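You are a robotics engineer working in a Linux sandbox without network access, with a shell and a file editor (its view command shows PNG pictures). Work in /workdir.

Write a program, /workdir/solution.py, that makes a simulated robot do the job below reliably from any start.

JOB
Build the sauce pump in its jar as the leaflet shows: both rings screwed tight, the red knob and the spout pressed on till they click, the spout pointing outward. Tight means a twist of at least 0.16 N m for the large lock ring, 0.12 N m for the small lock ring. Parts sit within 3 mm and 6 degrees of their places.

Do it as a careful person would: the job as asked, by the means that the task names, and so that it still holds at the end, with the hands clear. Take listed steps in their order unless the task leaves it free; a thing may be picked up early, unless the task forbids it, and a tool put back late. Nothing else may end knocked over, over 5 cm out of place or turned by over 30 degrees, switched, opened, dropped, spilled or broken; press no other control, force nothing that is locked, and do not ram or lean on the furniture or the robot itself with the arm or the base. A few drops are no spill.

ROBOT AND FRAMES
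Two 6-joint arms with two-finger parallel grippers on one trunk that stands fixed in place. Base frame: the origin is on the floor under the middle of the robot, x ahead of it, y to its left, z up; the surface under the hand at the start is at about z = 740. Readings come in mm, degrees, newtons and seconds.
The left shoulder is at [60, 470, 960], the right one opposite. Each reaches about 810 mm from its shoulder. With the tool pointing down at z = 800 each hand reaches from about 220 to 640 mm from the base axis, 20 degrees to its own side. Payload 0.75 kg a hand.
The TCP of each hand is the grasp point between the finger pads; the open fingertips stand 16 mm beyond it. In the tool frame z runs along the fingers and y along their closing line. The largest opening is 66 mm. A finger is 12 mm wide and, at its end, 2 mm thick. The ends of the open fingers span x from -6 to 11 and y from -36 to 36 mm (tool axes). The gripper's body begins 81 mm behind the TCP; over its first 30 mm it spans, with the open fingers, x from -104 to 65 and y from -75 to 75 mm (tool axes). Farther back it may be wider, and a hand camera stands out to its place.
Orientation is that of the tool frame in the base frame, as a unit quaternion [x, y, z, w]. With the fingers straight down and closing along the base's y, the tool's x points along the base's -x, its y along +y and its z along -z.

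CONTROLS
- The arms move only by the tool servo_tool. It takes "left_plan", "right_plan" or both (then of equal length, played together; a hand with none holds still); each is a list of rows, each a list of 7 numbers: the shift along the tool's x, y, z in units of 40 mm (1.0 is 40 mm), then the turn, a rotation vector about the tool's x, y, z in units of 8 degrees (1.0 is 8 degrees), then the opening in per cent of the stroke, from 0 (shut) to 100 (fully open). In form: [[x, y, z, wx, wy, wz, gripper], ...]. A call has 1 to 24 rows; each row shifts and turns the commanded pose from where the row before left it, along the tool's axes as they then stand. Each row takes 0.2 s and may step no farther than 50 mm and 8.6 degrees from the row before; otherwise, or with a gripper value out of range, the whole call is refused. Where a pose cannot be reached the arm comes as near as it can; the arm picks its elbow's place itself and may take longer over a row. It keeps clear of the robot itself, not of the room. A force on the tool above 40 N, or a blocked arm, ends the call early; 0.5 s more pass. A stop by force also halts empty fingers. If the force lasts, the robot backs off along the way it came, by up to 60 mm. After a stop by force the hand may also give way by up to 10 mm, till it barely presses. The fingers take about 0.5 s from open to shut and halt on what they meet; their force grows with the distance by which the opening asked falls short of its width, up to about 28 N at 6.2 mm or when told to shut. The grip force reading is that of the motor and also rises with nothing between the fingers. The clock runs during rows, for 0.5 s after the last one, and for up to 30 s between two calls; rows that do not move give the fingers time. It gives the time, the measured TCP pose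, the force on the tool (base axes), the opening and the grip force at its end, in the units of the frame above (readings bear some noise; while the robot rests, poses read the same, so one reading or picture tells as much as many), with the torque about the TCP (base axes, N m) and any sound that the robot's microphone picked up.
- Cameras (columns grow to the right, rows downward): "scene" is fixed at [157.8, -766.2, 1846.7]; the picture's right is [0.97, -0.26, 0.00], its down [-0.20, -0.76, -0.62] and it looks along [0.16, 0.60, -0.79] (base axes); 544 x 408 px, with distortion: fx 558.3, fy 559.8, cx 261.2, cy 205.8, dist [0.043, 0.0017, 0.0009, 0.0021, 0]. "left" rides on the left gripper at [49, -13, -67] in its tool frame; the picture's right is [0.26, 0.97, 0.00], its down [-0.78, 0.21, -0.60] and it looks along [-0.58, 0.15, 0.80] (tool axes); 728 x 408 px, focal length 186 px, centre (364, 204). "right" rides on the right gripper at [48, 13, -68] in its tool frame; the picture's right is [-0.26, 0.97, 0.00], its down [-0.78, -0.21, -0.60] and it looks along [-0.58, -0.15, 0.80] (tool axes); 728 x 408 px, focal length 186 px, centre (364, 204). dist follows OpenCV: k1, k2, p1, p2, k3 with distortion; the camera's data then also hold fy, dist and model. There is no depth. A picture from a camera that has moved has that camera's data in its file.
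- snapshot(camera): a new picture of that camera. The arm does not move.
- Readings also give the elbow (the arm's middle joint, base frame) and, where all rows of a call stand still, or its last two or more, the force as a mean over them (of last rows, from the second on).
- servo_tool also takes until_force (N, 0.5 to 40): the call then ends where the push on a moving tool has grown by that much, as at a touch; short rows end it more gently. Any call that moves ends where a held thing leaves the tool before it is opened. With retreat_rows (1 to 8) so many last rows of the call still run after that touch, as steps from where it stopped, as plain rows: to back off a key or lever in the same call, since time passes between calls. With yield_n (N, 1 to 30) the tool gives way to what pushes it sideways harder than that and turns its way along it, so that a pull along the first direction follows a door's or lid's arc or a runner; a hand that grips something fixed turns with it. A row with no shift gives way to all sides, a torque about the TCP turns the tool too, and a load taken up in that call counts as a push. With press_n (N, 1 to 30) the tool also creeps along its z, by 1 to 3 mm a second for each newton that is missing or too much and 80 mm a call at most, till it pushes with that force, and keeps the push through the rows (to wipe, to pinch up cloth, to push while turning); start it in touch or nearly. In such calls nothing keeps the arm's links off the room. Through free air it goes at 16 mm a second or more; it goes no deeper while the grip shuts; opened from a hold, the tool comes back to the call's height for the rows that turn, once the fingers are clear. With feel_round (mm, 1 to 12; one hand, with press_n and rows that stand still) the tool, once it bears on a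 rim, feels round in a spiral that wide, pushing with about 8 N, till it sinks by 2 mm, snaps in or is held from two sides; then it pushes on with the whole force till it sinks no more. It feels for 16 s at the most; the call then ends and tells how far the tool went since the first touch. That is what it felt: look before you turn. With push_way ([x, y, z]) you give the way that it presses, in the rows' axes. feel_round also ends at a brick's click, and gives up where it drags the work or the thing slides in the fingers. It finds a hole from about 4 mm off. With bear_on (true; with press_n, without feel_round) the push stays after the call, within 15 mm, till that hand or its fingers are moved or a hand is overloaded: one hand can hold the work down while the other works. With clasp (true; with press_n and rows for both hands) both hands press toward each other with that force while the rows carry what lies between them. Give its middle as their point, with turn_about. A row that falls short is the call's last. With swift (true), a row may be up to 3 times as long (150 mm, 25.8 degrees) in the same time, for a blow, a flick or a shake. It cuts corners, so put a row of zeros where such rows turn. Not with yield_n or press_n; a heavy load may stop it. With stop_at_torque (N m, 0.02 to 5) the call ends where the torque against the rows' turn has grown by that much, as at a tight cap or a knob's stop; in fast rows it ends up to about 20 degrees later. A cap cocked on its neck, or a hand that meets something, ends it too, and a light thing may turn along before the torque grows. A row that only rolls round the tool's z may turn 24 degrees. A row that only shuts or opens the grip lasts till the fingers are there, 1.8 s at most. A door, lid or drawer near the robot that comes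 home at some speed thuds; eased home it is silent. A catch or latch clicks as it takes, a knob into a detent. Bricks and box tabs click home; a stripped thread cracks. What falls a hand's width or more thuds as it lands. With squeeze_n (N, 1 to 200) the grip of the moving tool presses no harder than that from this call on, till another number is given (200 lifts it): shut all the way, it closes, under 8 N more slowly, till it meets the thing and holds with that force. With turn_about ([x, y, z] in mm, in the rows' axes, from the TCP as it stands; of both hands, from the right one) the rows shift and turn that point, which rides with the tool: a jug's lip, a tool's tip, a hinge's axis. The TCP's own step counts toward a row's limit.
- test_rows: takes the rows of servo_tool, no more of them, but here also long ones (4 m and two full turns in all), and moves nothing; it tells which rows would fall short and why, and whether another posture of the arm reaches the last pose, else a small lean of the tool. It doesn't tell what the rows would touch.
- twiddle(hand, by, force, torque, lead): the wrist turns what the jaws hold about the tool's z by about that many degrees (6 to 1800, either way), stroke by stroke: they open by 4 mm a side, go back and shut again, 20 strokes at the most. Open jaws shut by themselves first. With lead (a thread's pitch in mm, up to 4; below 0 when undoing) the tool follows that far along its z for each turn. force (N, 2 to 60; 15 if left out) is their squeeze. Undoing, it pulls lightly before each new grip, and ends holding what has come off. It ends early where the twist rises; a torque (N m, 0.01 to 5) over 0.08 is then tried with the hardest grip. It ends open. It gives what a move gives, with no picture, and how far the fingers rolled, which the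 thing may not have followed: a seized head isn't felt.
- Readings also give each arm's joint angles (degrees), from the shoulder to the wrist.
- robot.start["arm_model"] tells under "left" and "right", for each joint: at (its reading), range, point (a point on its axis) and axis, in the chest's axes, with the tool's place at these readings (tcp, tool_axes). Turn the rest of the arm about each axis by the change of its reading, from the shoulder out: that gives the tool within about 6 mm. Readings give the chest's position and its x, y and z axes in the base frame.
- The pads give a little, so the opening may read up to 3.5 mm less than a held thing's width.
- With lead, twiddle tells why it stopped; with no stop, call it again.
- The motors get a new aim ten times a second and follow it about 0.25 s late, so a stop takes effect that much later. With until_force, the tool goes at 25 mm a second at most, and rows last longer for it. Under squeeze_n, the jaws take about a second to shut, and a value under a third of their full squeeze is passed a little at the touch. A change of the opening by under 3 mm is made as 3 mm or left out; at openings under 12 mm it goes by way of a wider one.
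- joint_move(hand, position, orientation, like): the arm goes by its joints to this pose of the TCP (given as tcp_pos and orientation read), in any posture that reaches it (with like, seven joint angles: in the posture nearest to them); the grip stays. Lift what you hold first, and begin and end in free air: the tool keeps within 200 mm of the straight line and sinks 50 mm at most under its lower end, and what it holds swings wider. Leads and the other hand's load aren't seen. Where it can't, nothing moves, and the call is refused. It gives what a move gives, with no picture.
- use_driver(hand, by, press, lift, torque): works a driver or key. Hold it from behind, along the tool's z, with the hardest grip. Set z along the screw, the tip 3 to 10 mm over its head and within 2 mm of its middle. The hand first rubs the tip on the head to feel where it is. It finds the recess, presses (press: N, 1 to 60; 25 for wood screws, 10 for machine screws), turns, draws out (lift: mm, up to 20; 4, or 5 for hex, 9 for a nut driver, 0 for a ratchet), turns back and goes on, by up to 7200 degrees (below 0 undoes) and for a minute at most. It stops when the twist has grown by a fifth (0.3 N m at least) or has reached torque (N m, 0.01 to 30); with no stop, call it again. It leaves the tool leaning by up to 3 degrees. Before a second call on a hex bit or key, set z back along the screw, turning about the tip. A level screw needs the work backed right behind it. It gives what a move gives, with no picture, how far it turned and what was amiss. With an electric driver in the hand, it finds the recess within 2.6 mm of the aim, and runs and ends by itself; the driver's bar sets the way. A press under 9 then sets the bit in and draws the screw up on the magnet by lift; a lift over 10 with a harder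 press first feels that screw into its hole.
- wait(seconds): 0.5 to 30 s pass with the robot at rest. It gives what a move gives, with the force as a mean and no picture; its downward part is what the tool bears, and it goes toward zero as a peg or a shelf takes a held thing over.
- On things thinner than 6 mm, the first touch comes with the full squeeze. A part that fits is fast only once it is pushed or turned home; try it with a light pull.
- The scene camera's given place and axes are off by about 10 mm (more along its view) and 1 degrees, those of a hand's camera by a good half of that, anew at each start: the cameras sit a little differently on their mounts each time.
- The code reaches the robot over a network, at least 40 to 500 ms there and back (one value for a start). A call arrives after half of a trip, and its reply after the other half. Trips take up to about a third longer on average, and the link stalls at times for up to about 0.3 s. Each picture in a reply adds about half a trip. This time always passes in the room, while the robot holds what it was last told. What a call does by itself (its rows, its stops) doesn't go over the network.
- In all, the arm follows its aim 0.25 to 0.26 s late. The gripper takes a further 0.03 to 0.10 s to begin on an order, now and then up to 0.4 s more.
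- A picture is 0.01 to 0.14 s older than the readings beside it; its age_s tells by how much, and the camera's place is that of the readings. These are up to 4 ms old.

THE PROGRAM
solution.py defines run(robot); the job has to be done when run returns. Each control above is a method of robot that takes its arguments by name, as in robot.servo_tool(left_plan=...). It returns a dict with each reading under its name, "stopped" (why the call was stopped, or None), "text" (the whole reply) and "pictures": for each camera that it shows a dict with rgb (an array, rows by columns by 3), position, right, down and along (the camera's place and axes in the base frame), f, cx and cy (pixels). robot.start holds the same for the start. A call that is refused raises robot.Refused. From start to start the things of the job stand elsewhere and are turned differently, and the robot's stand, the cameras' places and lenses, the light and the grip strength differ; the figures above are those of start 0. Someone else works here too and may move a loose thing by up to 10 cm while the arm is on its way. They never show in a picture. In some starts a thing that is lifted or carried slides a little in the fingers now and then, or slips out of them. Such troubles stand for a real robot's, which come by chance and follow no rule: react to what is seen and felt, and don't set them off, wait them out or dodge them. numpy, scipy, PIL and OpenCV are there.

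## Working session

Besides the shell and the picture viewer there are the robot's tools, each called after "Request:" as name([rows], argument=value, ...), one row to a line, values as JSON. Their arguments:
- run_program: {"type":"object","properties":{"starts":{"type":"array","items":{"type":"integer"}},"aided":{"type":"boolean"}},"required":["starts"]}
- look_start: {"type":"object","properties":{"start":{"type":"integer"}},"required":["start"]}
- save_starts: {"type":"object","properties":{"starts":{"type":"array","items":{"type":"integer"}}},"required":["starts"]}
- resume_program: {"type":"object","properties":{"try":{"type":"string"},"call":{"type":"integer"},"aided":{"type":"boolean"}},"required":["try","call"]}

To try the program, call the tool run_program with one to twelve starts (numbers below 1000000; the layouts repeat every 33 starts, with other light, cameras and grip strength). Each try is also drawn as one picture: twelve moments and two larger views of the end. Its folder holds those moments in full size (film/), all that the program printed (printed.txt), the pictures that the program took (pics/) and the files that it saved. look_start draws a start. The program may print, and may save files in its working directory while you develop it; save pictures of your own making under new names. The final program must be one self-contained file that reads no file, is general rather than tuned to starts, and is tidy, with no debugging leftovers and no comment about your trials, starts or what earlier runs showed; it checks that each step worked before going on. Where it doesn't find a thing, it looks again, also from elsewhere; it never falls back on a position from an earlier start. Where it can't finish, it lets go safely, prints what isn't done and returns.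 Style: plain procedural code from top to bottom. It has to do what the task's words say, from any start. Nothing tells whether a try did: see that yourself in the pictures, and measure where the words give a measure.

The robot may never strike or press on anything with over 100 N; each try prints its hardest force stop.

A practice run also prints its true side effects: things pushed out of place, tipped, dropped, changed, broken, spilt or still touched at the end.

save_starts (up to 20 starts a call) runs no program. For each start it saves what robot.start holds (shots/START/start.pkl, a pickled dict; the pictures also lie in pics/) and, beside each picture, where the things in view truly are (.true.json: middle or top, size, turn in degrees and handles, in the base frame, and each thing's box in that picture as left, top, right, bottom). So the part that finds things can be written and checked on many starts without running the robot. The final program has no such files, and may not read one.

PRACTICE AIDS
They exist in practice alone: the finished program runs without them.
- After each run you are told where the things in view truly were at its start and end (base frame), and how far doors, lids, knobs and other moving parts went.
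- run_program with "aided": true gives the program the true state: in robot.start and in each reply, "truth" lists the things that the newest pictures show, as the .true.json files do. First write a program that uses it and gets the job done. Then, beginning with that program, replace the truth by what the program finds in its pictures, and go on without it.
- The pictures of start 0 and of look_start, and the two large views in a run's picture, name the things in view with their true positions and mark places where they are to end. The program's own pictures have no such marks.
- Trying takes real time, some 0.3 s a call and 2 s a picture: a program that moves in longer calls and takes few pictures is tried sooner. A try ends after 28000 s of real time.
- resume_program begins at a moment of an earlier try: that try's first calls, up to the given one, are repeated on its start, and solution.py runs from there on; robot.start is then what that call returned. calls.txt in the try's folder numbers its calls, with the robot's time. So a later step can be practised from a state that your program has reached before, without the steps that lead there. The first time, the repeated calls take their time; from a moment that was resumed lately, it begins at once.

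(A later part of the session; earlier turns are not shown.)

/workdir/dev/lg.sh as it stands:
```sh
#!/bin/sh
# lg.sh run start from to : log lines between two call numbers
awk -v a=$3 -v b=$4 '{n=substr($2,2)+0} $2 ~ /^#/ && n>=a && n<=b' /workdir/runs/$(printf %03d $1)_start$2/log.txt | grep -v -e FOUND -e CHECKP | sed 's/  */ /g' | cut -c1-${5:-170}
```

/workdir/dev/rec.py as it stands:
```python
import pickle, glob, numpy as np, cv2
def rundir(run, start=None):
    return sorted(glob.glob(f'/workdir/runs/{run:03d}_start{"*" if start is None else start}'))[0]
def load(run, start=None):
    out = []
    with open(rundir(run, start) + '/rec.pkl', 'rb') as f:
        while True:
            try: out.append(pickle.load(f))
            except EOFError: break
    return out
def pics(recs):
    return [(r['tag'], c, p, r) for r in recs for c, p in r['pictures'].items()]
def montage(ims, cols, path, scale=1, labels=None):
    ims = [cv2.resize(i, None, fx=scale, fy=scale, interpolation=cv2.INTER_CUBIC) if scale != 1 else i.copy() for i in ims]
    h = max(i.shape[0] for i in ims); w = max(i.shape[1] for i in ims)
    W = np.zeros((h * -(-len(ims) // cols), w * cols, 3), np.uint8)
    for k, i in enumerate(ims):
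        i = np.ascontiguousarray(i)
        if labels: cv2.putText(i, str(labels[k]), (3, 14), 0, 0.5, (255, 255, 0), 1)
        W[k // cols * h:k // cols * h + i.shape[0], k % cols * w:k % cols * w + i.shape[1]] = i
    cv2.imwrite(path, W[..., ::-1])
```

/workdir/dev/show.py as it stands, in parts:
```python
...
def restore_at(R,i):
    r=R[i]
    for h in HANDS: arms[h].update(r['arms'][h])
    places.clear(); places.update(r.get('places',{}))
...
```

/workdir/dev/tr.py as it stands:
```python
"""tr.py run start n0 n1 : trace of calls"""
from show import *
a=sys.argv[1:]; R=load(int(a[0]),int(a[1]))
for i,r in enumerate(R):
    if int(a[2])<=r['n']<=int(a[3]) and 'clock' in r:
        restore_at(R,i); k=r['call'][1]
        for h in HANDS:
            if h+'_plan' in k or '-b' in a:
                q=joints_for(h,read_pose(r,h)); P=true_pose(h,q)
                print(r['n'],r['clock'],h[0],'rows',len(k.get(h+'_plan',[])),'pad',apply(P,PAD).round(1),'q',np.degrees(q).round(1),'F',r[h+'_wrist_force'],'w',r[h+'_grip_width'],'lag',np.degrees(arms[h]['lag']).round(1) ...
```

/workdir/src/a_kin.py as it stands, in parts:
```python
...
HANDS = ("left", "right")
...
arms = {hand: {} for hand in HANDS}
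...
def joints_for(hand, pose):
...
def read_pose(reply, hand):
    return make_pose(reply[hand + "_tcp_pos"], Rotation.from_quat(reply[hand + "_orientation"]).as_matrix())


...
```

```bash
cd /workdir/dev; python3 show.py 36 99 153 155 157 147 && grep -h "in hand" ../runs/036_start*/log.txt | awk '{n=$5; if ($5=="large"||$5=="small"||$5=="first"||$5=="second") n=$5 $6; for(i=1;i<=NF;i++) if($i=="share") s[n]=s[n] " " $(i+1)} END{for(k in s) print k, s[k]}'
```

```text
largering  0.46 0.37 0.36 0.46 0.51 0.50 0.35 0.36 0.38
rod  0.51 0.54 0.52 0.60 0.56 0.57 0.52 0.46 0.42 0.59 0.63 0.58 0.54 0.57 0.54 0.28 0.31 0.36
smallball  0.53 0.37 0.61 0.28 0.31 0.50 0.33 0.27 0.38 0.28 0.22 0.19 0.36 0.35 0.25 0.21 0.36 0.43 0.27 0.26 0.25 0.28 0.24 0.27
firstcollar  0.69 0.77
lid  0.58 0.49 0.49 0.59 0.51 0.53 0.41 0.44 0.43 0.45 0.41 0.41 0.56 0.61 0.60 0.59 0.49 0.54 0.50
body  0.52 0.48 0.52 0.41 0.36 0.42 0.48 0.51 0.53 0.54 0.49 0.51 0.54 0.51 0.53 0.56 0.47 0.49
smallring  0.40 0.43 0.42 0.44 0.00 0.38 0.40
bush  0.53 0.57 0.54 0.53 0.49 0.49 0.43 0.45 0.37 0.48 0.51
spout  0.38
secondcollar  0.72 0.62 0.50 0.55
knob  0.70 0.70
spring  0.45 0.45 0.47 0.51 0.55 0.50 0.48 0.43 0.44 0.43 0.38 0.48 0.50 0.49 0.46 0.52 0.46 0.51
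largeball  0.16 0.28 0.29 0.41 0.29 0.32 0.48 0.35 0.36 0.43 0.22 0.14 0.22 0.39 0.37 0.28 0.20 0.44 0.42 0.37
```

View /workdir/tmp/o.png

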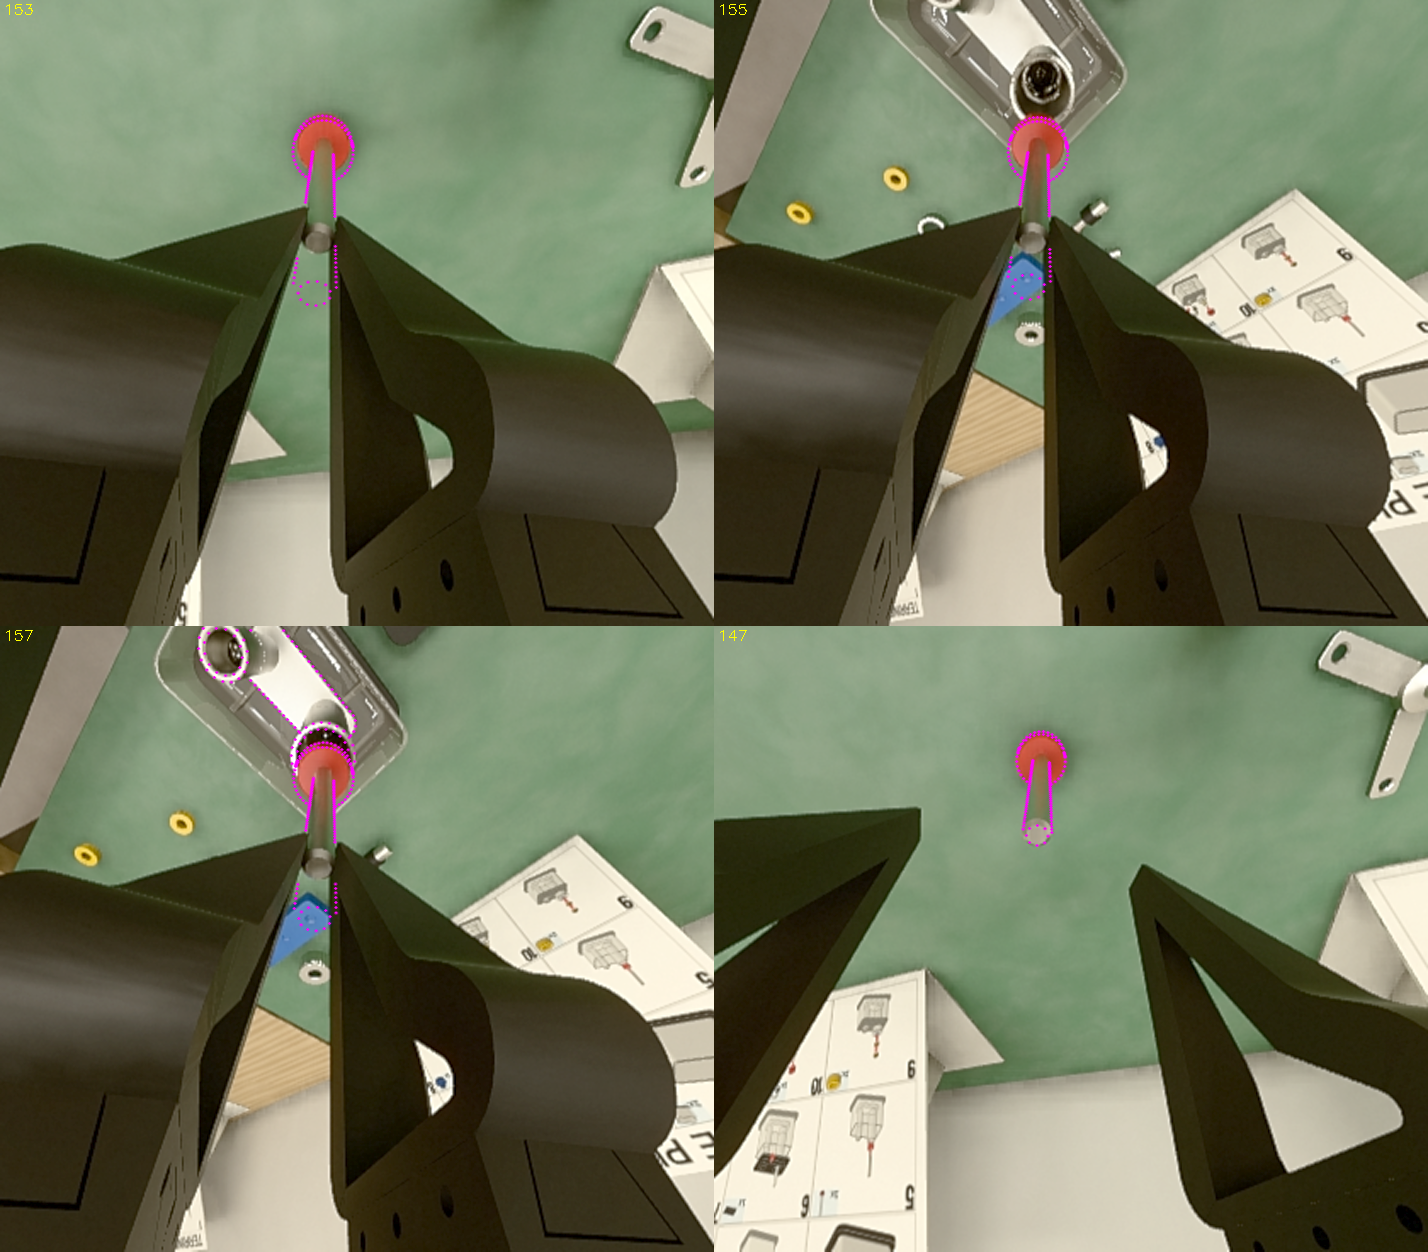

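```bash
cd /workdir; dev/lg.sh 36 100 248 270 200; echo; dev/lg.sh 36 103 300 360 220
```

```text
 352.4 #248 settled 0 [-0.3 -0.45 -0.48]
 352.4 #248 GATE lid 97 err [ 0.85 0.43 -2.52] tilt 1 lean 13
 353.6 #249 past gate 94.8 [-1.6 0.6 13.6]
 353.6 #250 >> servo_tool None ['the left tool went since the first touch: [0.6, -0.7, -2.9]']
 370.4 #250 felt 92.1 [-2.7 9.3 6.9]
 370.4 #250 truth lid [361.0, 98.0, 857.0] yaw 172.0 tilt 0
 371.4 #251 down 91.7 [-4.2 11. 14.2]
 371.4 #251 truth lid [361.0, 98.0, 857.0] yaw 172.0 tilt 0
 376.8 #256 pump [355.27 96.09 754.92] yaw 171.7 tilt 0.0 moved [-0.32 1.12 0.58] share 0.40 n 223
 376.8 #256 pump [355.25 96.05 755. ] yaw 171.7 tilt 0.0 moved [0.01 0.04 0.08] share 0.39 n 223
 376.8 #256 refit lid [354.69 95.3 846.02] yaw 171.7 tilt 0.5 moved [-0.37 2.1 1.68] share 0.43 n 287
 376.8 #256 SEAT lid 1.0 tilt 0.5
 376.8 #256 truth lid [360.0, 98.0, 857.0] yaw 172.0 tilt 0
 376.8 #256 truth jar [360.0, 99.0, 796.0] yaw -8.0 tilt 0
 376.8 #256 truth body [360.0, 98.0, 822.0] yaw 172.0 tilt 0
 376.8 #256 PICK bush left cost 8.4 [587.92 315.28 769.73] yaw -165.0 tilt 180.0
 383.5 #258 refit bush [586.09 314.78 740.18] yaw 0.0 tilt 0.0 moved [ 0.11 0.02 -0.05] share 0.57 n 139
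 383.5 #258 sighted bush share 0.57 colour 1.00
 383.5 #258 truth bush [590.0, 319.0, 751.0] yaw 125.0 tilt 0
 384.7 #260 refit bush [585.77 314.78 740.46] yaw -0.0 tilt 0.0 moved [-0.32 0. 0.28] share 0.54 n 150
 384.7 #260 sighted bush share 0.54 colour 1.00
 384.7 #260 truth bush [590.0, 319.0, 751.0] yaw 125.0 tilt 0
 392.0 #267 settled 3 [-5.79 -0.48 -3.93]
 393.0 #268 width 24.6 33.1
 393.0 #268 Traceback (most recent call last):
 393.0 #268 real time 548

 436.9 #302 settled 3 [0.18 0.55 1.15]
 436.9 #302 GATE large ring 197.5 err [-1.14 -0.98 1.35] tilt 0 lean 40
 438.3 #303 past gate 188.7 [-0.4 0.7 -0.3]
 445.6 #310 settled 3 [0.18 1.82 0.69]
 445.6 #310 GATE large ring 136 err [-2.14 -1.16 1.31] tilt 1 lean 40
 446.9 #311 past gate 127.2 [ 0. 1.5 -0.2]
 447.9 #312 down 119.5 [0.9 1.7 0.8]
 447.9 #312 truth large ring [321.0, -76.0, 891.0] yaw -40.0 tilt 5
 451.9 #317 pump [313.52 -45.62 758.11] yaw 93.5 tilt 0.0 moved [ 2.17 -0.19 0.26] share 0.29 n 178
 451.9 #317 pump [313.18 -45.77 758.07] yaw 92.5 tilt 0.0 moved [-0.14 0.35 -0.04] share 0.21 n 80
 451.9 #317 refit large ring [314.95 -76.63 876.11] yaw -40.5 tilt 0.9 moved [-0.55 -0.04 0.27] share 0.35 n 164
 451.9 #317 SEAT large ring 6.0 tilt 0.9
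 451.9 #317 truth large ring [322.0, -75.0, 888.0] yaw -40.0 tilt 0
 451.9 #317 truth jar [320.0, -45.0, 796.0] yaw -86.0 tilt 0
 451.9 #317 truth body [320.0, -45.0, 822.0] yaw 94.0 tilt 0
 451.9 #317 SCREW large ring right 320
 462.3 #321 pump [315.14 -46.75 757.93] yaw 93.7 tilt 0.0 moved [-1.4 -1.93 -0.14] share 0.26 n 195
 462.3 #321 pump [315.21 -46.75 757.92] yaw 79.3 tilt 0.0 moved [-0.01 -0.07 -0. ] share 0.05 n 65
 466.2 #325 >> servo_tool stopped in row 3 (right hand): the force on the tool passed its limit at 46 N (the readings are from after the stop); the commanded pose is now the measured one ['stops so far: 1, the hardest at
 467.4 #325 settled 0 [ 3.64 0.13 18.85]
 467.4 #326 >> servo_tool None ['stops so far: 1, the hardest at 46 N']
 469.8 #327 >> servo_tool stopped in row 5 (right hand): the torque grew by the amount asked; the commanded pose is now the measured one ['stops so far: 1, the hardest at 46 N', 'stopped in row 5 (right hand): the torque
 471.7 #327 stroke 66.79142552725321 stopped in row 5 (right hand): the torque grew by the amount asked; the commanded pose is now the measured one moment 0.05 [-0.12, 0.01, 0.01] [ 0.5 0.2 -1.1] 0.0
 471.7 #327 truth large ring [320.0, -74.0, 889.0] yaw -44.0 tilt 1
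 471.7 #327 truth jar [320.0, -45.0, 796.0] yaw -86.0 tilt 0
 471.7 #328 >> servo_tool None ['stops so far: 1, the hardest at 46 N']
 472.6 #328 more 67.61558514953875 [0.02, 0.09, 0.03]
 472.6 #329 >> servo_tool None ['stops so far: 1, the hardest at 46 N']
 473.7 #329 more 69.1171429916372 [0.05, 0.01, 0.05]
 473.7 #330 >> servo_tool None ['stops so far: 1, the hardest at 46 N']
 474.7 #330 more 70.68990071751281 [0.05, 0.1, 0.07]
 474.7 #331 >> servo_tool None ['stops so far: 1, the hardest at 46 N']
 475.7 #331 more 72.3008318635868 [0.01, 0.1, 0.02]
 475.7 #332 >> servo_tool None ['stops so far: 1, the hardest at 46 N']
 476.6 #332 more 73.57089729115258 [-0.02, 0.06, 0.13]
 476.6 #333 >> servo_tool None ['stops so far: 1, the hardest at 46 N']
 477.6 #333 more 75.09422300069089 [0.1, -0.04, 0.06]
 477.6 #334 >> servo_tool None ['stops so far: 1, the hardest at 46 N']
 478.8 #335 >> servo_tool None ['stops so far: 1, the hardest at 46 N']
 480.2 #336 >> servo_tool None ['stops so far: 1, the hardest at 46 N']
 482.3 #338 >> servo_tool None ['stops so far: 1, the hardest at 46 N']
 483.6 #339 pump [315.19 -46.75 757.92] yaw 12.5 tilt 0.0 moved [-0.01 0.02 0. ] share 0.03 n 57
 483.6 #339 pump [315.19 -46.75 757.92] yaw 9.4 tilt 0.0 moved [0. 0. 0.] share 0.00 n 0
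 483.6 #339 refit large ring [314.4 -51.01 869.88] yaw 79.3 tilt 0.0 moved [-0.01 0.01 -0.04] share 0.05 n 32
 483.6 #339 SEAT large ring -0.0 tilt 0.0
 483.6 #339 truth large ring [323.0, -74.0, 888.0] yaw -44.0 tilt 0
 483.6 #339 truth jar [320.0, -45.0, 796.0] yaw -86.0 tilt 0
 483.6 #339 truth body [321.0, -44.0, 822.0] yaw 94.0 tilt 0
 483.6 #339 PICK small ring right cost 7.2 [ 594.43 -163.72 760.22] yaw -135.0 tilt 156.0
 483.6 #340 >> servo_tool None ['stops so far: 1, the hardest at 46 N']
 490.6 #341 refit small ring [ 596.14 -162.02 739.83] yaw -0.0 tilt 0.0 moved [-0.16 -0.17 -0.54] share 0.46 n 134
 490.6 #341 sighted small ring share 0.46 colour 1.00
 490.6 #341 truth small ring [602.0, -159.0, 747.0] yaw 90.0 tilt 0
 490.6 #342 >> servo_tool None ['stops so far: 1, the hardest at 46 N']
 491.8 #343 refit small ring [ 596.48 -161.89 739.58] yaw -0.0 tilt 0.0 moved [ 0.33 0.12 -0.24] share 0.46 n 140
 491.8 #343 sighted small ring share 0.46 colour 1.00
 491.8 #343 truth small ring [602.0, -159.0, 747.0] yaw 90.0 tilt 0
 491.8 #344 >> servo_tool None ['stops so far: 1, the hardest at 46 N']
 492.9 #345 >> servo_tool None ['stops so far: 1, the hardest at 46 N']
 493.9 #346 >> servo_tool None ['stops so far: 1, the hardest at 46 N']
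 494.9 #347 >> servo_tool None ['stops so far: 1, the hardest at 46 N']
 495.8 #347 settled 1 [-0.08 -0.59 -1.54]
 495.8 #348 >> servo_tool None ['stops so far: 1, the hardest at 46 N']
 496.8 #348 width 32.0 33.3
 496.8 #349 >> servo_tool None ['stops so far: 1, the hardest at 46 N']
 498.2 #350 in hand small ring [-1.2 -0.24 0.86] [ 0.12 -1.19 -0.1 ] share 0.42 n 141
 498.2 #351 >> servo_tool None ['stops so far: 1, the hardest at 46 N']
 503.7 #352 in hand small ring [-0.04 -0.45 0.34] [ 0.08 0.03 -0.04] share 0.44 n 111
 503.7 #352 pump [315.19 -46.75 757.92] yaw 9.4 tilt 0.0 moved [0. 0. 0.] share 0.00 n 0
 503.7 #352 pump [315.19 -46.75 757.92] yaw 9.4 tilt 0.0 moved [0. 0. 0.] share 0.00 n 0
 503.7 #353 >> servo_tool None ['stops so far: 1, the hardest at 46 N']
 507.7 #354 in hand small ring [0. 0. 0.] [0. 0. 0.] share 0.00 n 0
 507.7 #354 pump [315.19 -46.75 757.92] yaw 9.4 tilt 0.0 moved [0. 0. 0.] share 0.00 n 0
 507.7 #354 pump [315.19 -46.75 757.92] yaw 132.3 tilt 0.0 moved [0. 0. 0.] share 0.00 n 0
 507.7 #355 >> servo_tool None ['right hand out of reach, approached as far as the arm can: row 3 (row 3: joint 6 at its end (1 is at the shoulder); short by 3.0 mm and 2.0 degrees)', 'stops so far: 1, the hardest at 46 
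 509.1 #355 Traceback (most recent call last):
 509.1 #355 real time 671
```

```bash
cd /workdir; dev/lg.sh 36 104 312 400 220; echo; dev/lg.sh 36 106 335 440 220;  dev/lg.sh 36 108 288 440 220; tail -n 14 runs/036_start108/log.txt | cut -c1-150
```

```text
 577.7 #315 settled 3 [ 0.77 -1.48 -0.5 ]
 577.7 #315 GATE large ring 197.5 err [ 1.18 1.26 -2. ] tilt 3 lean 9
 579.5 #316 past gate 189.0 [0.6 1.6 0.9]
 586.8 #321 settled 2 [ 0.46 -0.08 0.02]
 586.8 #321 GATE large ring 136 err [ 0.11 0.5 -2.02] tilt 2 lean 10
 588.6 #322 past gate 127.3 [0.6 1.1 0.6]
 589.9 #323 down 120.1 [-0.6 -3.1 1.3]
 589.9 #323 truth large ring [315.0, 10.0, 888.0] yaw -112.0 tilt 0
 595.7 #328 pump [319.45 -21.65 756.6 ] yaw -91.1 tilt 0.0 moved [-2.94 5.26 0.37] share 0.29 n 133
 595.7 #328 pump [319.15 -21.69 756.59] yaw -91.5 tilt 0.0 moved [ 0.04 -0.32 -0.01] share 0.14 n 47
 595.7 #328 refit large ring [314.9 4.6 878.02] yaw -16.3 tilt 0.5 moved [ 0.1 -0.43 3.8 ] share 0.35 n 164
 595.7 #328 SEAT large ring 9.4 tilt 0.5
 595.7 #328 truth large ring [316.0, 10.0, 888.0] yaw -112.0 tilt 0
 595.7 #328 truth jar [315.0, -20.0, 796.0] yaw -91.0 tilt 0
 595.7 #328 truth body [315.0, -20.0, 822.0] yaw -92.0 tilt 0
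 595.7 #328 SCREW large ring left 320
 608.0 #332 pump [320.14 -20.51 756.53] yaw -92.4 tilt 0.0 moved [-1.39 1.3 -0.06] share 0.23 n 143
 608.0 #332 pump [320.15 -20.5 756.53] yaw -93.9 tilt 0.0 moved [-0.01 0. -0. ] share 0.02 n 28
 613.1 #335 settled 0 [ 0.4 0.56 -1.22]
 615.3 #337 >> servo_tool stopped in row 3 (left hand): the held thing left the tool; the commanded pose is now the measured one ['stopped in row 3 (left hand): the held thing left the tool; the commanded pose is now the
 618.0 #337 stroke 44.120178144890396 stopped in row 3 (left hand): the held thing left the tool; the commanded pose is now the measured one moment -0.02 [0.11, -0.04, 0.03] [-0.1 -1.8 1. ] 0.0
 618.0 #337 truth large ring [315.0, 11.0, 888.0] yaw -114.0 tilt 0
 618.0 #337 truth jar [315.0, -20.0, 796.0] yaw -91.0 tilt 0
 619.4 #338 more 45.171898186937675 [0.13, -0.03, 0.02]
 620.7 #339 more 46.78567297166635 [0.06, -0.03, 0.0]
 622.1 #340 more 48.357115507623114 [0.03, 0.0, 0.01]
 623.4 #341 more 49.97404589415276 [0.08, -0.01, 0.0]
 624.7 #342 more 51.701440648543986 [0.12, 0.01, 0.02]
 626.2 #343 more 52.92720131246478 [0.03, -0.01, 0.0]
 634.2 #349 pump [320.15 -20.5 756.53] yaw -95.0 tilt 0.0 moved [0. 0. 0.] share 0.00 n 0
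 634.2 #349 pump [320.15 -20.5 756.53] yaw -95.0 tilt 0.0 moved [0. 0. 0.] share 0.00 n 0
 634.2 #349 refit large ring [320.64 -13.32 868.53] yaw -93.9 tilt 0.0 moved [0. 0. 0.] share 0.00 n 0
 634.2 #349 SEAT large ring 0.0 tilt 0.0
 634.2 #349 truth large ring [315.0, 11.0, 888.0] yaw -112.0 tilt 0
 634.2 #349 truth jar [315.0, -20.0, 796.0] yaw -91.0 tilt 0
 634.2 #349 truth body [314.0, -19.0, 822.0] yaw -91.0 tilt 0
 634.2 #349 PICK small ring right cost 5.7 [ 403.02 -142.08 760.87] yaw -135.0 tilt 180.0
 643.6 #352 refit small ring [ 401.6 -143.5 740.87] yaw -0.0 tilt 0.0 moved [0. 0. 0.] share 0.00 n 0
 643.6 #352 sighted small ring share 0.00 colour 1.00
 643.6 #352 truth small ring [403.0, -140.0, 747.0] yaw -172.0 tilt 0
 643.6 #352 SEARCH small ring [ 401.6 -143.5 748.37]
 656.6 #360 found 0.0 [0. 0. 0.] yaw 0.0 tilt 0.0
 656.6 #360 truth small ring [403.0, -140.0, 747.0] yaw -172.0 tilt 0
 730.5 #398 found 0.0 [0. 0. 0.] yaw 0.0 tilt 0.0
 730.5 #398 truth small ring [403.0, -140.0, 747.0] yaw -172.0 tilt 0
 730.5 #398 Traceback (most recent call last):
 730.5 #398 real time 810

 491.9 #339 settled 3 [-1.21 0.07 -0.85]
 491.9 #339 GATE large ring 197.5 err [4.08 1.87 1.36] tilt 3 lean 21
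 493.4 #340 past gate 186.4 [3.3 6.3 0. ]
 502.3 #347 settled 3 [-1.66 -2.04 -4.19]
 502.3 #347 GATE large ring 136 err [4.36 2.74 1.21] tilt 4 lean 21
 503.6 #348 past gate 126.9 [ 0.7 -0.3 0.9]
 504.8 #349 down 118.7 [ 0. 1.1 -0.2]
 504.8 #349 truth large ring [349.0, 27.0, 890.0] yaw -41.0 tilt 2
 509.2 #354 pump [340.73 2.29 756.75] yaw -114.1 tilt 0.0 moved [-0.86 3.51 0.25] share 0.15 n 107
 509.2 #354 pump [340.65 2.01 756.75] yaw -121.4 tilt 0.0 moved [ 0.4 0.05 -0. ] share 0.03 n 48
 509.2 #354 refit large ring [347.54 27.87 876.02] yaw -50.5 tilt 0.4 moved [-0.62 -0.24 1.51] share 0.18 n 107
 509.2 #354 SEAT large ring 7.3 tilt 0.4
 509.2 #354 truth large ring [349.0, 27.0, 888.0] yaw -41.0 tilt 0
 509.2 #354 truth jar [337.0, 0.0, 796.0] yaw 67.0 tilt 0
 509.2 #354 truth body [337.0, 0.0, 822.0] yaw -113.0 tilt 0
 509.2 #354 SCREW large ring left 320
 519.5 #358 pump [340.7 2.03 756.76] yaw -160.8 tilt 0.0 moved [-0.07 0.04 0. ] share 0.03 n 106
 519.5 #358 pump [340.7 2.03 756.76] yaw 167.6 tilt 0.0 moved [0. 0. 0.] share 0.00 n 0
 527.6 #365 settled 3 [ 1.9 -1.42 8.89]
 530.5 #367 >> servo_tool stopped in row 7 (left hand): the torque grew by the amount asked; the commanded pose is now the measured one ['stopped in row 7 (left hand): the torque grew by the amount asked; the commanded p
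 532.5 #367 stroke 81.26098202264932 stopped in row 7 (left hand): the torque grew by the amount asked; the commanded pose is now the measured one moment -0.1 [0.06, 0.0, 0.02] [-0.9 1. 0.3] 0.0
 532.5 #367 truth large ring [349.0, 29.0, 888.0] yaw -104.0 tilt 0
 532.5 #367 truth jar [337.0, 0.0, 796.0] yaw 67.0 tilt 0
 533.5 #368 more 82.23500518788998 [-0.05, -0.08, 0.03]
 534.6 #369 more 83.5085745739676 [-0.03, -0.02, 0.03]
 535.6 #370 more 84.9072638389811 [-0.07, -0.04, 0.09]
 536.7 #371 more 86.26378156269222 [0.08, 0.05, 0.01]
 537.7 #372 more 88.02060193419307 [-0.15, -0.06, 0.03]
 538.8 #373 more 89.34015937710227 [-0.09, -0.08, 0.01]
 545.2 #379 pump [340.7 2.03 756.76] yaw 167.3 tilt 0.0 moved [0. 0. 0.] share 0.00 n 0
 545.2 #379 pump [340.7 2.03 756.76] yaw 167.3 tilt 0.0 moved [0. 0. 0.] share 0.00 n 0
 545.2 #379 refit large ring [341.38 1.88 868.76] yaw 167.6 tilt 0.0 moved [0. 0. 0.] share 0.00 n 0
 545.2 #379 SEAT large ring -0.0 tilt 0.0
 545.2 #379 truth large ring [349.0, 17.0, 888.0] yaw -160.0 tilt 0
 545.2 #379 truth jar [339.0, -12.0, 796.0] yaw 72.0 tilt 0
 545.2 #379 truth body [339.0, -11.0, 822.0] yaw -109.0 tilt 0
 545.2 #379 PICK small ring right cost 17.1 [ 717.55 -320.42 756.92] yaw 30.0 tilt 138.0
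 557.3 #383 refit small ring [ 725.21 -316. 740.64] yaw 0.0 tilt 0.0 moved [0. 0. 0.] share 0.00 n 0
 557.3 #383 sighted small ring share 0.00 colour 1.00
 557.3 #383 truth small ring [727.0, -315.0, 747.0] yaw 65.0 tilt 0
 557.3 #383 SEARCH small ring [ 725.21 -316. 748.14]
 572.8 #392 found 0.0 [0. 0. 0.] yaw 0.0 tilt 0.0
 572.8 #392 truth small ring [727.0, -315.0, 747.0] yaw 65.0 tilt 0
 633.0 #430 found 0.0 [0. 0. 0.] yaw 0.0 tilt 0.0
 633.0 #430 truth small ring [727.0, -315.0, 747.0] yaw 65.0 tilt 0
 633.0 #430 Traceback (most recent call last):
 633.0 #430 real time 784
 483.2 #291 pump [317.75 24.46 755.89] yaw -86.2 tilt 0.0 moved [0.07 0.14 0.18] share 0.60 n 231
 483.2 #291 pump [317.74 24.46 755.93] yaw -86.2 tilt 0.0 moved [-0. -0.01 0.04] share 0.60 n 231
 483.2 #291 refit rod [315.28 54.69 840.38] yaw -26.1 tilt 0.4 moved [-0.37 0.09 2.17] share 0.49 n 114
 483.2 #291 SEAT rod 2.0 tilt 0.4
 483.2 #291 truth rod [318.0, 55.0, 896.0] yaw 86.0 tilt 0
 483.2 #291 truth jar [321.0, 24.0, 796.0] yaw 93.0 tilt 0
 483.2 #291 truth body [320.0, 25.0, 822.0] yaw -87.0 tilt 0
 483.2 #291 RELAY lid
 483.2 #291 PICK lid left cost 5.4 [433.75 232.12 768.87] yaw 149.6 tilt 180.0
 491.2 #293 refit lid [419. 240.33 740.6 ] yaw -30.3 tilt 0.0 moved [ 0.12 -0.38 0.23] share 0.49 n 218
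 491.2 #293 sighted lid share 0.49 colour 0.87
 491.2 #293 truth lid [424.0, 240.0, 751.0] yaw -31.0 tilt 0
 492.9 #295 refit lid [418.87 240.49 740.77] yaw -30.3 tilt 0.0 moved [-0.2 0.08 0.17] share 0.50 n 223
 492.9 #295 sighted lid share 0.50 colour 0.88
 492.9 #295 truth lid [424.0, 240.0, 751.0] yaw -31.0 tilt 0
 497.1 #298 settled 0 [ 0.38 -0.74 -0.01]
 498.9 #299 width 49.2 33.1
 500.5 #301 in hand lid [-0.25 -0.3 0.19] [ 0.03 0.71 -0.07] share 0.60 n 206
 500.5 #301 PARK lid [420. 240. 740.48] yaw -45.0 tilt 0.0
 502.4 #303 in hand lid [-0.02 -0.01 0.03] [-0.03 0.05 -0.05] share 0.59 n 205
 507.0 #306 set [419.61 240.65 740.35] yaw -44.9 tilt 0.1 [-4.3 2.2 4.8]
 510.2 #309 refit lid [419.5 240.84 740.56] yaw -45.0 tilt 0.0 moved [-0.22 0.06 0.08] share 0.51 n 217
 510.2 #309 sighted lid share 0.51 colour 0.99
 510.2 #309 truth lid [424.0, 240.0, 751.0] yaw -46.0 tilt 0
 510.2 #309 PICK lid left cost 20.2 [404.85 255.48 768.54] yaw 135.0 tilt 139.0
 510.2 #309 Traceback (most recent call last):
 510.2 #309 real time 629
  File "solution.py", line 1218, in pick
    if not reach_for(hand, name, way["grasp"], way["width"] + 12):
           ~~~~~~~~~^^^^^^^^^^^^^^^^^^^^^^^^^^^^^^^^^^^^^^^^^^^^^
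  File "solution.py", line 1177, in reach_for
    go(hand, shifted(planned @ grasp, rise * UP))
    ~~^^^^^^^^^^^^^^^^^^^^^^^^^^^^^^^^^^^^^^^^^^^
  File "solution.py", line 783, in go
    stopped = move(hand, *route(hand, goal), stride=25.0 if arms[hand]["load"] else 40.0)
                          ~~~~~^^^^^^^^^^^^
  File "solution.py", line 778, in route
    raise RuntimeError("no clear way for the %s hand" % hand)
RuntimeError: no clear way for the left hand

 510.2 #309 real time 629
```

```bash
cd /workdir/dev; python3 tr.py 36 100 255 268; cat sim.py offl.py | head -120
```

```text
255 376.8 l rows 3 pad [373.8  85.2 903.8] q [-53.8  24.   85.4   9.9  60.  -50.3] F [-3.5, 4.2, -0.9] w 60.6 lag [ 0.9 -1.1  0.1  0.2 -0.2  0.8]
257 383.5 l rows 23 pad [579.6 319.9 787.9] q [-15.1  48.9  63.3  -1.3  67.4 -29. ] F [0.8, -0.6, 1.6] w 65.6 lag [ 1.2 -0.7 -0.5  0.   0.3  1.6]
259 384.7 l rows 2 pad [576.3 316.2 775.7] q [-15.9  50.   63.5  -0.3  66.6 -29.6] F [-2.7, 1.1, 0.4] w 65.6 lag [ 0.7  0.1 -1.3  0.8  1.1  1.1]
261 385.9 l rows 2 pad [575.7 318.1 763.2] q [-15.7  52.3  61.7  -0.4  67.7 -29.5] F [-6.0, 1.7, 0.9] w 28.6 lag [ 0.7  0.7 -2.   0.9  1.9  1. ]
262 387.0 l rows 2 pad [578.4 315.7 756. ] q [-16.   52.6  62.5  -0.   65.2 -29.9] F [-1.5, 1.0, 1.5] w 28.6 lag [ 0.7  0.8 -2.   0.9  2.   1.1]
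263 388.0 l rows 2 pad [579.1 314.5 755.7] q [-15.9  52.7  62.5  -0.7  65.  -29.3] F [0.6, -1.2, 8.0] w 28.4 lag [ 0.8  0.8 -2.   0.8  2.   1.2]
264 389.0 l rows 2 pad [579.1 315.  755.6] q [-15.9  52.7  62.3  -0.4  65.2 -29.6] F [-6.0, 1.0, 11.1] w 28.6 lag [ 0.8  1.2 -2.   1.2  2.   1. ]
265 390.0 l rows 2 pad [578.9 315.5 755.4] q [-15.9  52.7  62.4  -0.3  65.1 -29.7] F [-4.2, -0.8, 13.2] w 28.6 lag [ 0.9  1.4 -2.   1.4  2.   0.9]
266 391.0 l rows 2 pad [579.8 314.7 755. ] q [-16.   52.7  62.5  -0.2  64.7 -29.7] F [1.0, -1.8, 17.2] w 28.6 lag [ 1.   1.7 -2.   1.5  2.   1. ]
267 392.0 l rows 2 pad [580.  314.3 755. ] q [-16.1  53.2  61.6  -0.2  65.7 -29.5] F [-5.1, 0.1, 16.7] w 28.8 lag [ 1.1  2.  -2.   1.5  2.   1. ]
268 393.0 l rows 1 pad [580.1 316.  755.3] q [-15.9  53.2  61.4  -0.   66.  -29.6] F [-2.2, 0.4, 17.3] w 24.6 lag [ 1.3  2.  -2.   1.5  2.   1. ]
"""kinematic dry run of the whole plan on cached layouts"""
exec(open("/workdir/dev/offl.py").read())
import traceback
cv2.setNumThreads(1)
TAG=['']; LOG=[]; VERB='-v' in sys.argv
def log(*a):
    if a and str(a[0]).split()[0] in ('PICK','PARK','SLIDE','STATION','RELAY','SCREW','PRESS'):
        LOG.append(a)
        if VERB: print(*a)
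def say_truth(*a): pass
def checkpoint(*a): pass
def say_gate(*a): pass
PLAY=PLAY*0; SAG=SAG*0; STIFFNESS=STIFFNESS*1e6
def send(commands,**o):
    for h,p in commands.items():
        arms[h]['command']=p[-1]; arms[h]['joints']=joints_for(h,p[-1]); arms[h]['lag']=np.zeros(6)
        if arms[h]['load']: places[arms[h]['load']]=true_pose(h)@arms[h]['grip']
        else: arms[h]['width']=arms[h]['opening'] or 3
    return 'torque' if 'stop_at_torque' in o else None
def look(h): return {'things':{}}
def sighted(h,n): return 0
def holds(h): arms[h]['width']=arms[h]['span']
def refit_load(*a): pass
def refit(*a): return 1
def refit_pump(*a): return 1
def search(*a): pass
def draw(s):
    im=np.full((330,620,3),255,np.uint8); f=lambda p:np.column_stack([310-p[:,1]/2,330-(p[:,0]-160)/2]).astype(int)
    def dots(p,c):
        q=f(p); q=q[(q>=0).all(1)&(q<[620,330]).all(1)]; im[q[:,1],q[:,0]]=c
    dots(state['clutter'],(150,150,150)); g=make_scan([],(160,820),(-620,620),2)['grid'].reshape(-1,3); dots(g[abs(mat_margin(g))<1.2],(0,160,0))
    for n,P in places.items():
        dots(apply(P,skin(n)),(255,0,0) if n=='jar' else (0,0,255) if 'block' in n else (0,0,0))
        if n not in built: cv2.putText(im,''.join(w[:2] for w in n.split()),tuple(f(P[None,:3,3])[0]+[6,-6]),0,.35,(160,0,160),1)
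    cv2.imwrite(f'/workdir/tmp/sim_{s}.png',im[...,::-1]); pickle.dump((dict(places),list(built)),open(f'/workdir/tmp/sim_{s}.pkl','wb'))
for s in [int(a) for a in sys.argv[1:] if a.isdigit()]:
    det(s); LOG.clear(); state['reply']={h+k:np.zeros(3) for h in HANDS for k in('_moment','_finger_force')}; state['reply']['heard']='snap'; t=time.time(); err=''
    for h in HANDS: arms[h]['lag']=np.zeros(6)
    try:
        place_jar()
        for n in STEPS: install(n)
    except Exception as e:
        err='FAIL '+repr(e)+' at '+TAG[0]
        draw(s)
        if VERB or not isinstance(e,RuntimeError): traceback.print_exc()
    print(s,'%.0fs'%(time.time()-t),places['jar'][:2,3].round(),'parks',[a[1] for a in LOG if a[0]=='PARK'],'relays',[a[1] for a in LOG if a[0]=='RELAY'],'arcs',[a[3] for a in LOG if a[0]=='SCREW'],
          'hard',[(a[1],a[3][5:]) for a in LOG if a[0]=='PICK' and float(a[3][5:])>17],err,flush=True)
import sys, time; sys.path.insert(0,'/workdir/dev')
from rec import *
import glob
for _f in sorted(glob.glob('/workdir/src/[a-y]_*.py')): exec(compile(open(_f).read(),_f,'exec'),globals())
np.set_printoptions(precision=2, suppress=True, linewidth=200)
def old_views(R, usecam=False):
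    out=[]; last=None
    for h in HANDS:
        arms[h].update(shoulder=np.array([60.,470 if h=='left' else -470,960]),offsets=np.zeros(6),base=np.zeros(3))
        arms[h]['given mount']=arms[h]['mount']=inverse(read_pose(R[0],h))@camera_pose(R[0]['pictures'][h])
        ms=[inverse(read_pose(R[i-1],h))@camera_pose(r['pictures'][h]) for i,r in enumerate(R) if i and h in r['pictures'] and 'clock' in R[i-1]]
        arms[h]['given mount']=arms[h]['mount']=make_pose(np.median([m[:3,3] for m in ms],0),Rotation.from_matrix([m[:3,:3] for m in ms]).mean().as_matrix())
    for r in R:
        if 'clock' in r: last=r
        for h,p in r['pictures'].items():
            if h=='scene': continue
            T=camera_pose(p)@inverse(arms[h]['given mount'])
            if not usecam: T[:3,3]=last[h+'_tcp_pos']
            out.append(place_view(dict(hand=h,rgb=p['rgb'],f=p['f'],centre=np.array([p['cx']-.5,p['cy']-.5]),joints=joints_for(h,T),tag=r['tag'],things={},truth=r.get('truth'),width=last[h+'_grip_width'])))
    return out
def check_marks(V,truth):
    E=[]
    for t in truth:
        if t['name'] not in ('portion collar','plunger knob','guide bush'): continue
        c=np.array(t['centre']); c[2]=np.mean(t['foot_top_z']); A=np.zeros((3,3));b=np.zeros(3);n=0
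        for v in V:
            im=v['rgb'].astype(float); r,g,bl=im[...,0],im[...,1],im[...,2]
            m={'portion collar':(r>g*1.02)&(g>bl*1.9)&(g>r*.6)&(r>60),'plunger knob':(r>1.7*g)&(r>50),'guide bush':(bl>g*1.15)&(bl>1.5*r)&(bl>30)}[t['name']]
            u=project(v,c); k,lab,st,ce=cv2.connectedComponentsWithStats(m.astype(np.uint8))
            if k<2 or not(30<u[0]<700 and 20<u[1]<150): continue
            i=1+np.argmin(np.linalg.norm(ce[1:]-u,axis=1))
            if np.linalg.norm(ce[i]-u)>5 or st[i,4]<40: continue
            d=v['pose'][:3,:3]@pixel_rays(v,st[i,:2]+st[i,2:4]/2-.5); P=np.eye(3)-np.outer(d,d); A+=P;b+=P@v['pose'][:3,3];n+=1
        if n>3: E.append(np.linalg.solve(A,b)-c)
    return np.array(E)
REF={26:{'left':[.87,.02,.01,1.33,3.34,-1.44,-.93,-2.27,2.32,-.18,.11,-.33],'right':[1.54,.08,-.05,-.42,-3.52,2.48,-6.59,-.15,-.88,.57,-.65,.63]},
     0:{'left':[.03,-.15,-.11,-1.16,-.83,-1.74,-4.57,7.63,1.66,.55,-.26,-.4],'right':[.86,-.05,-.01,-3.36,.47,.47,-.06,-2.62,-3.93,.21,-.11,0]}}
def use_ref(s,V):
    for h in HANDS:
        v=np.array(REF[s][h],float); v[:6]=np.radians(v[:6]); v[9:]=np.radians(v[9:])
        arms[h]['offsets']=v[:6]; arms[h]['mount']=arms[h]['given mount']@small_pose(v[6:])
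    for v in V: place_view(v)
def crop(v,c,r,n=400,gamma=0.7):
    u=project(v,np.array(c,float)); d=np.linalg.norm(np.array(c)-v['pose'][:3,3]); R=r*v['f']/((np.array(c)-v['pose'][:3,3])@v['pose'][:3,2]); k=n/2/R
    M=np.array([[k,0,n/2-k*u[0]],[0,k,n/2-k*u[1]]])
    im=cv2.warpAffine(v['rgb'],M,(n,n),flags=cv2.INTER_CUBIC)
    return (255*(im/255.)**gamma).astype(np.uint8),M
def reset_cal():
    for h in HANDS: arms[h].update(offsets=np.zeros(6),base=np.zeros(3),mount=arms[h]['given mount'])
def show_cal():
    for h in HANDS:
        m=inverse(arms[h]['given mount'])@arms[h]['mount']
        print(' ',h[0],np.degrees(arms[h]['offsets']),m[:3,3],np.degrees(Rotation.from_matrix(m[:3,:3]).as_rotvec()))
class _Rob: pass
def new_views(R, cal=None):
    rob=_Rob(); rob.start=R[0]; start_arms(rob); out=[]
    if cal:
        for h in HANDS: arms[h].update(cal[h])
    for r in R:
        if 'clock' in r: take_readings(r)
        for h,p in r['pictures'].items():
            if h!='scene': out.append({**view_of(h,p),'tag':r['tag'],'truth':r.get('truth'),'n':r['n']})
    return out
import pickle
NAMES = {'pump jar': 'jar', 'pump body': 'body', 'large valve ball': 'large ball', 'small valve ball': 'small ball', 'pump spring': 'spring',
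         'piston rod': 'rod', 'pump lid': 'lid', 'guide bush': 'bush', 'portion collar': 'first collar', 'portion collar 2': 'second collar',
         'large lock ring': 'large ring', 'small lock ring': 'small ring', 'plunger knob': 'knob', 'pump spout': 'spout'}
def log(*a): pass
def ps(pose): return '%s yaw %.1f tilt %.1f' % (pose[:3, 3], np.degrees(yaw_of(pose)), tilt_of(pose))
def sv(s):
    V,T,A=pickle.load(open(f'/workdir/tmp/sv_{s}.pkl','rb')); places.clear(); built.clear()
    for h in HANDS: arms[h].update(A[h])
    state['view']=V[0]
```

```bash
cd /workdir/dev; cat > tq.py <<'E'
"""tq.py run start n0 n1 : commanded and measured joints"""
from show import *
a=sys.argv[1:]; R=load(int(a[0]),int(a[1]))
for i,r in enumerate(R[:-1]):
    if int(a[2])<=r['n']<=int(a[3]) and 'clock' in r:
        restore_at(R,i+1); k=r['call'][1]
        for h in HANDS:
            if h+'_plan' in k:
                q=joints_for(h,read_pose(r,h)); c=joints_for(h,arms[h]['command'])
                print(r['n'],h[0],'q',np.degrees(q).round(1),'cmd-q',np.degrees(c-q).round(1),'way',arms[h]['way'].astype(int),'lag',np.degrees(r['arms'][h]['lag']).round(1),r[h+'_wrist_force'])
E
python3 tq.py 36 100 236 268
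```

```text
237 l q [-56.2  15.7  82.4   8.9  73.2 -49.4] cmd-q [-0.1 -1.4  1.   0.2 -1.2  0.3] way [-1 -1  1 -1 -1  1] lag [-0.1 -0.5  0.3  0.5 -0.6 -0.2] [2.9, -5.8, -0.4]
238 l q [-56.2  15.7  83.3   9.   72.3 -49.4] cmd-q [-0.1 -1.2  0.8  0.3 -1.   0.1] way [-1  1  1 -1 -1  1] lag [-0.  -0.7  0.6  0.4 -0.9  0.1] [3.2, -5.2, -0.5]
239 l q [-56.1  15.6  84.    8.9  71.2 -49.1] cmd-q [-0.1  0.4  0.6  0.3 -0.6 -0.2] way [-1  1  1  1 -1 -1] lag [-0.  -0.6  0.5  0.4 -0.9  0. ] [0.8, -0.4, 0.8]
240 l q [-56.1  16.1  86.3   9.5  68.6 -49.9] cmd-q [-0.1  0.3  0.8  0.2 -0.9 -0.1] way [-1  1  1  1 -1 -1] lag [-0.  -0.4  0.4  0.5 -0.6 -0.2] [0.4, 0.7, 0.8]
241 l q [-56.2  18.2  91.2  10.1  61.6 -51.4] cmd-q [-0.3  0.5  0.7  0.5 -0.9 -0.4] way [-1  1  1  1 -1 -1] lag [-0.  -0.4  0.4  0.5 -0.6 -0.2] [0.0, -0.4, 1.3]
242 l q [-56.4  19.1  92.1  10.3  59.9 -52. ] cmd-q [-0.2  0.3  0.8  0.5 -0.9 -0.4] way [-1  1  1  1 -1 -1] lag [-0.1 -0.3  0.4  0.4 -0.7 -0.3] [-0.2, 0.1, 1.2]
243 l q [-56.4  19.4  92.7  10.4  59.1 -52. ] cmd-q [-0.2  0.3  0.9  0.6 -0.9 -0.6] way [ 1 -1  1  1 -1 -1] lag [-0.1 -0.4  0.5  0.4 -0.8 -0.3] [0.7, -0.8, 1.3]
244 l q [-56.4  19.4  92.7  10.4  59.  -52.2] cmd-q [ 0.1 -1.2  0.9  0.5 -0.9 -0.2] way [ 1  1  1  1 -1 -1] lag [-0.1 -0.4  0.6  0.4 -0.8 -0.4] [2.5, -3.7, -1.8]
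245 l q [-56.5  20.3  94.3  10.8  56.5 -52.7] cmd-q [ 0.2  0.4  0.7  0.4 -0.8 -0.4] way [ 1  1  1  1 -1 -1] lag [-0.  -0.5  0.6  0.4 -0.8 -0.2] [-0.9, 0.0, -0.2]
246 l q [-56.5  20.4  94.4  10.9  56.5 -52.9] cmd-q [ 0.1  0.2  1.   0.4 -1.1 -0.1] way [ 1  1  1  1 -1 -1] lag [-0.  -0.5  0.6  0.4 -0.8 -0.2] [0.7, -1.2, 0.4]
247 l q [-56.5  21.1  95.1  11.1  54.9 -53.2] cmd-q [ 0.1  0.3  0.9  0.5 -1.  -0.2] way [ 1  1  1  1 -1 -1] lag [ 0.  -0.5  0.7  0.3 -0.9 -0. ] [0.6, -0.7, 1.2]
248 l q [-56.5  21.7  95.3  11.1  54.3 -53.3] cmd-q [ 0.2  0.1  1.1  0.6 -1.2 -0.2] way [ 1  1  1  1 -1 -1] lag [ 0.  -0.4  0.6  0.4 -0.9 -0.1] [-0.2, -0.5, 1.1]
249 l q [-56.6  22.1  96.3  11.7  52.3 -53.8] cmd-q [ 0.3  0.8  1.   0.2 -1.  -0.1] way [ 1  1  1  1 -1 -1] lag [ 0.1 -0.6  0.8  0.4 -1.  -0. ] [-1.6, 0.6, 13.6]
250 l q [-56.5  22.3  96.6  11.5  51.5 -53.1] cmd-q [ 0.  0. -0. -0. -0.  0.] way [ 1  1 -1 -1  1 -1] lag [ 0.1 -0.6  0.8  0.4 -1.  -0. ] [-2.7, 9.3, 6.9]
251 l q [-56.5  22.5  96.3  11.5  51.9 -53.2] cmd-q [ 0.6  0.5  0.2 -0.7 -0.1  0.1] way [ 1  1 -1 -1  1 -1] lag [ 0.1 -0.6  0.8  0.4 -1.  -0. ] [-4.2, 11.0, 14.2]
252 l q [-56.5  22.5  96.3  11.5  51.9 -53.2] cmd-q [ 0.5  0.6  0.1 -0.7 -0.1  0.1] way [ 1 -1 -1 -1  1  1] lag [ 0.1 -0.6  0.8  0.4 -1.  -0. ] [-0.4, 0.2, -0.7]
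253 l q [-57.7  20.   94.1  10.9  56.6 -54. ] cmd-q [ 1.3 -2.  -0.6  0.   0.8  2.4] way [ 1 -1 -1 -1  1  1] lag [ 0.1 -0.6  0.8  0.4 -1.  -0. ] [0.2, -0.2, -2.5]
255 l q [-53.8  24.   85.4   9.9  60.  -50.3] cmd-q [ 1.4  0.1 -1.1 -0.2  0.6  2.7] way [ 1  1 -1 -1  1  1] lag [ 0.9 -1.1  0.1  0.2 -0.2  0.8] [-3.5, 4.2, -0.9]
257 l q [-15.1  48.9  63.3  -1.3  67.4 -29. ] cmd-q [ 0.6  1.  -3.1  1.   1.8  0.8] way [ 1  1  1 -1 -1 -1] lag [ 1.2 -0.7 -0.5  0.   0.3  1.6] [0.8, -0.6, 1.6]
259 l q [-15.9  50.   63.5  -0.3  66.6 -29.6] cmd-q [ 0.7  1.4 -4.7  1.1  2.7  0.9] way [-1  1 -1  1  1 -1] lag [ 0.7  0.1 -1.3  0.8  1.1  1.1] [-2.7, 1.1, 0.4]
261 l q [-15.7  52.3  61.7  -0.4  67.7 -29.5] cmd-q [ 0.8  1.2 -4.4  1.1  2.5  0.9] way [-1  1 -1  1 -1 -1] lag [ 0.7  0.7 -2.   0.9  1.9  1. ] [-6.0, 1.7, 0.9]
262 l q [-16.   52.6  62.5  -0.   65.2 -29.9] cmd-q [ 0.8  1.2 -3.8  0.9  2.4  1.2] way [ 1  1 -1 -1  1  1] lag [ 0.7  0.8 -2.   0.9  2.   1.1] [-1.5, 1.0, 1.5]
263 l q [-15.9  52.7  62.5  -0.7  65.  -29.3] cmd-q [ 1.   1.7 -3.7  1.3  2.5  1. ] way [ 1  1 -1  1  1 -1] lag [ 0.8  0.8 -2.   0.8  2.   1.2] [0.6, -1.2, 8.0]
264 l q [-15.9  52.7  62.3  -0.4  65.2 -29.6] cmd-q [ 1.1  1.9 -3.6  1.6  2.3  0.8] way [ 1  1 -1  1  1 -1] lag [ 0.8  1.2 -2.   1.2  2.   1. ] [-6.0, 1.0, 11.1]
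265 l q [-15.9  52.7  62.4  -0.3  65.1 -29.7] cmd-q [ 1.1  2.2 -3.7  1.6  2.3  0.8] way [ 1  1 -1  1  1 -1] lag [ 0.9  1.4 -2.   1.4  2.   0.9] [-4.2, -0.8, 13.2]
266 l q [-16.   52.7  62.5  -0.2  64.7 -29.7] cmd-q [ 1.3  2.5 -3.8  1.7  2.8  0.9] way [ 1  1 -1  1  1 -1] lag [ 1.   1.7 -2.   1.5  2.   1. ] [1.0, -1.8, 17.2]
267 l q [-16.1  53.2  61.6  -0.2  65.7 -29.5] cmd-q [ 1.4  2.8 -3.7  1.6  2.7  0.9] way [ 1  1 -1  1  1 -1] lag [ 1.1  2.  -2.   1.5  2.   1. ] [-5.1, 0.1, 16.7]
```

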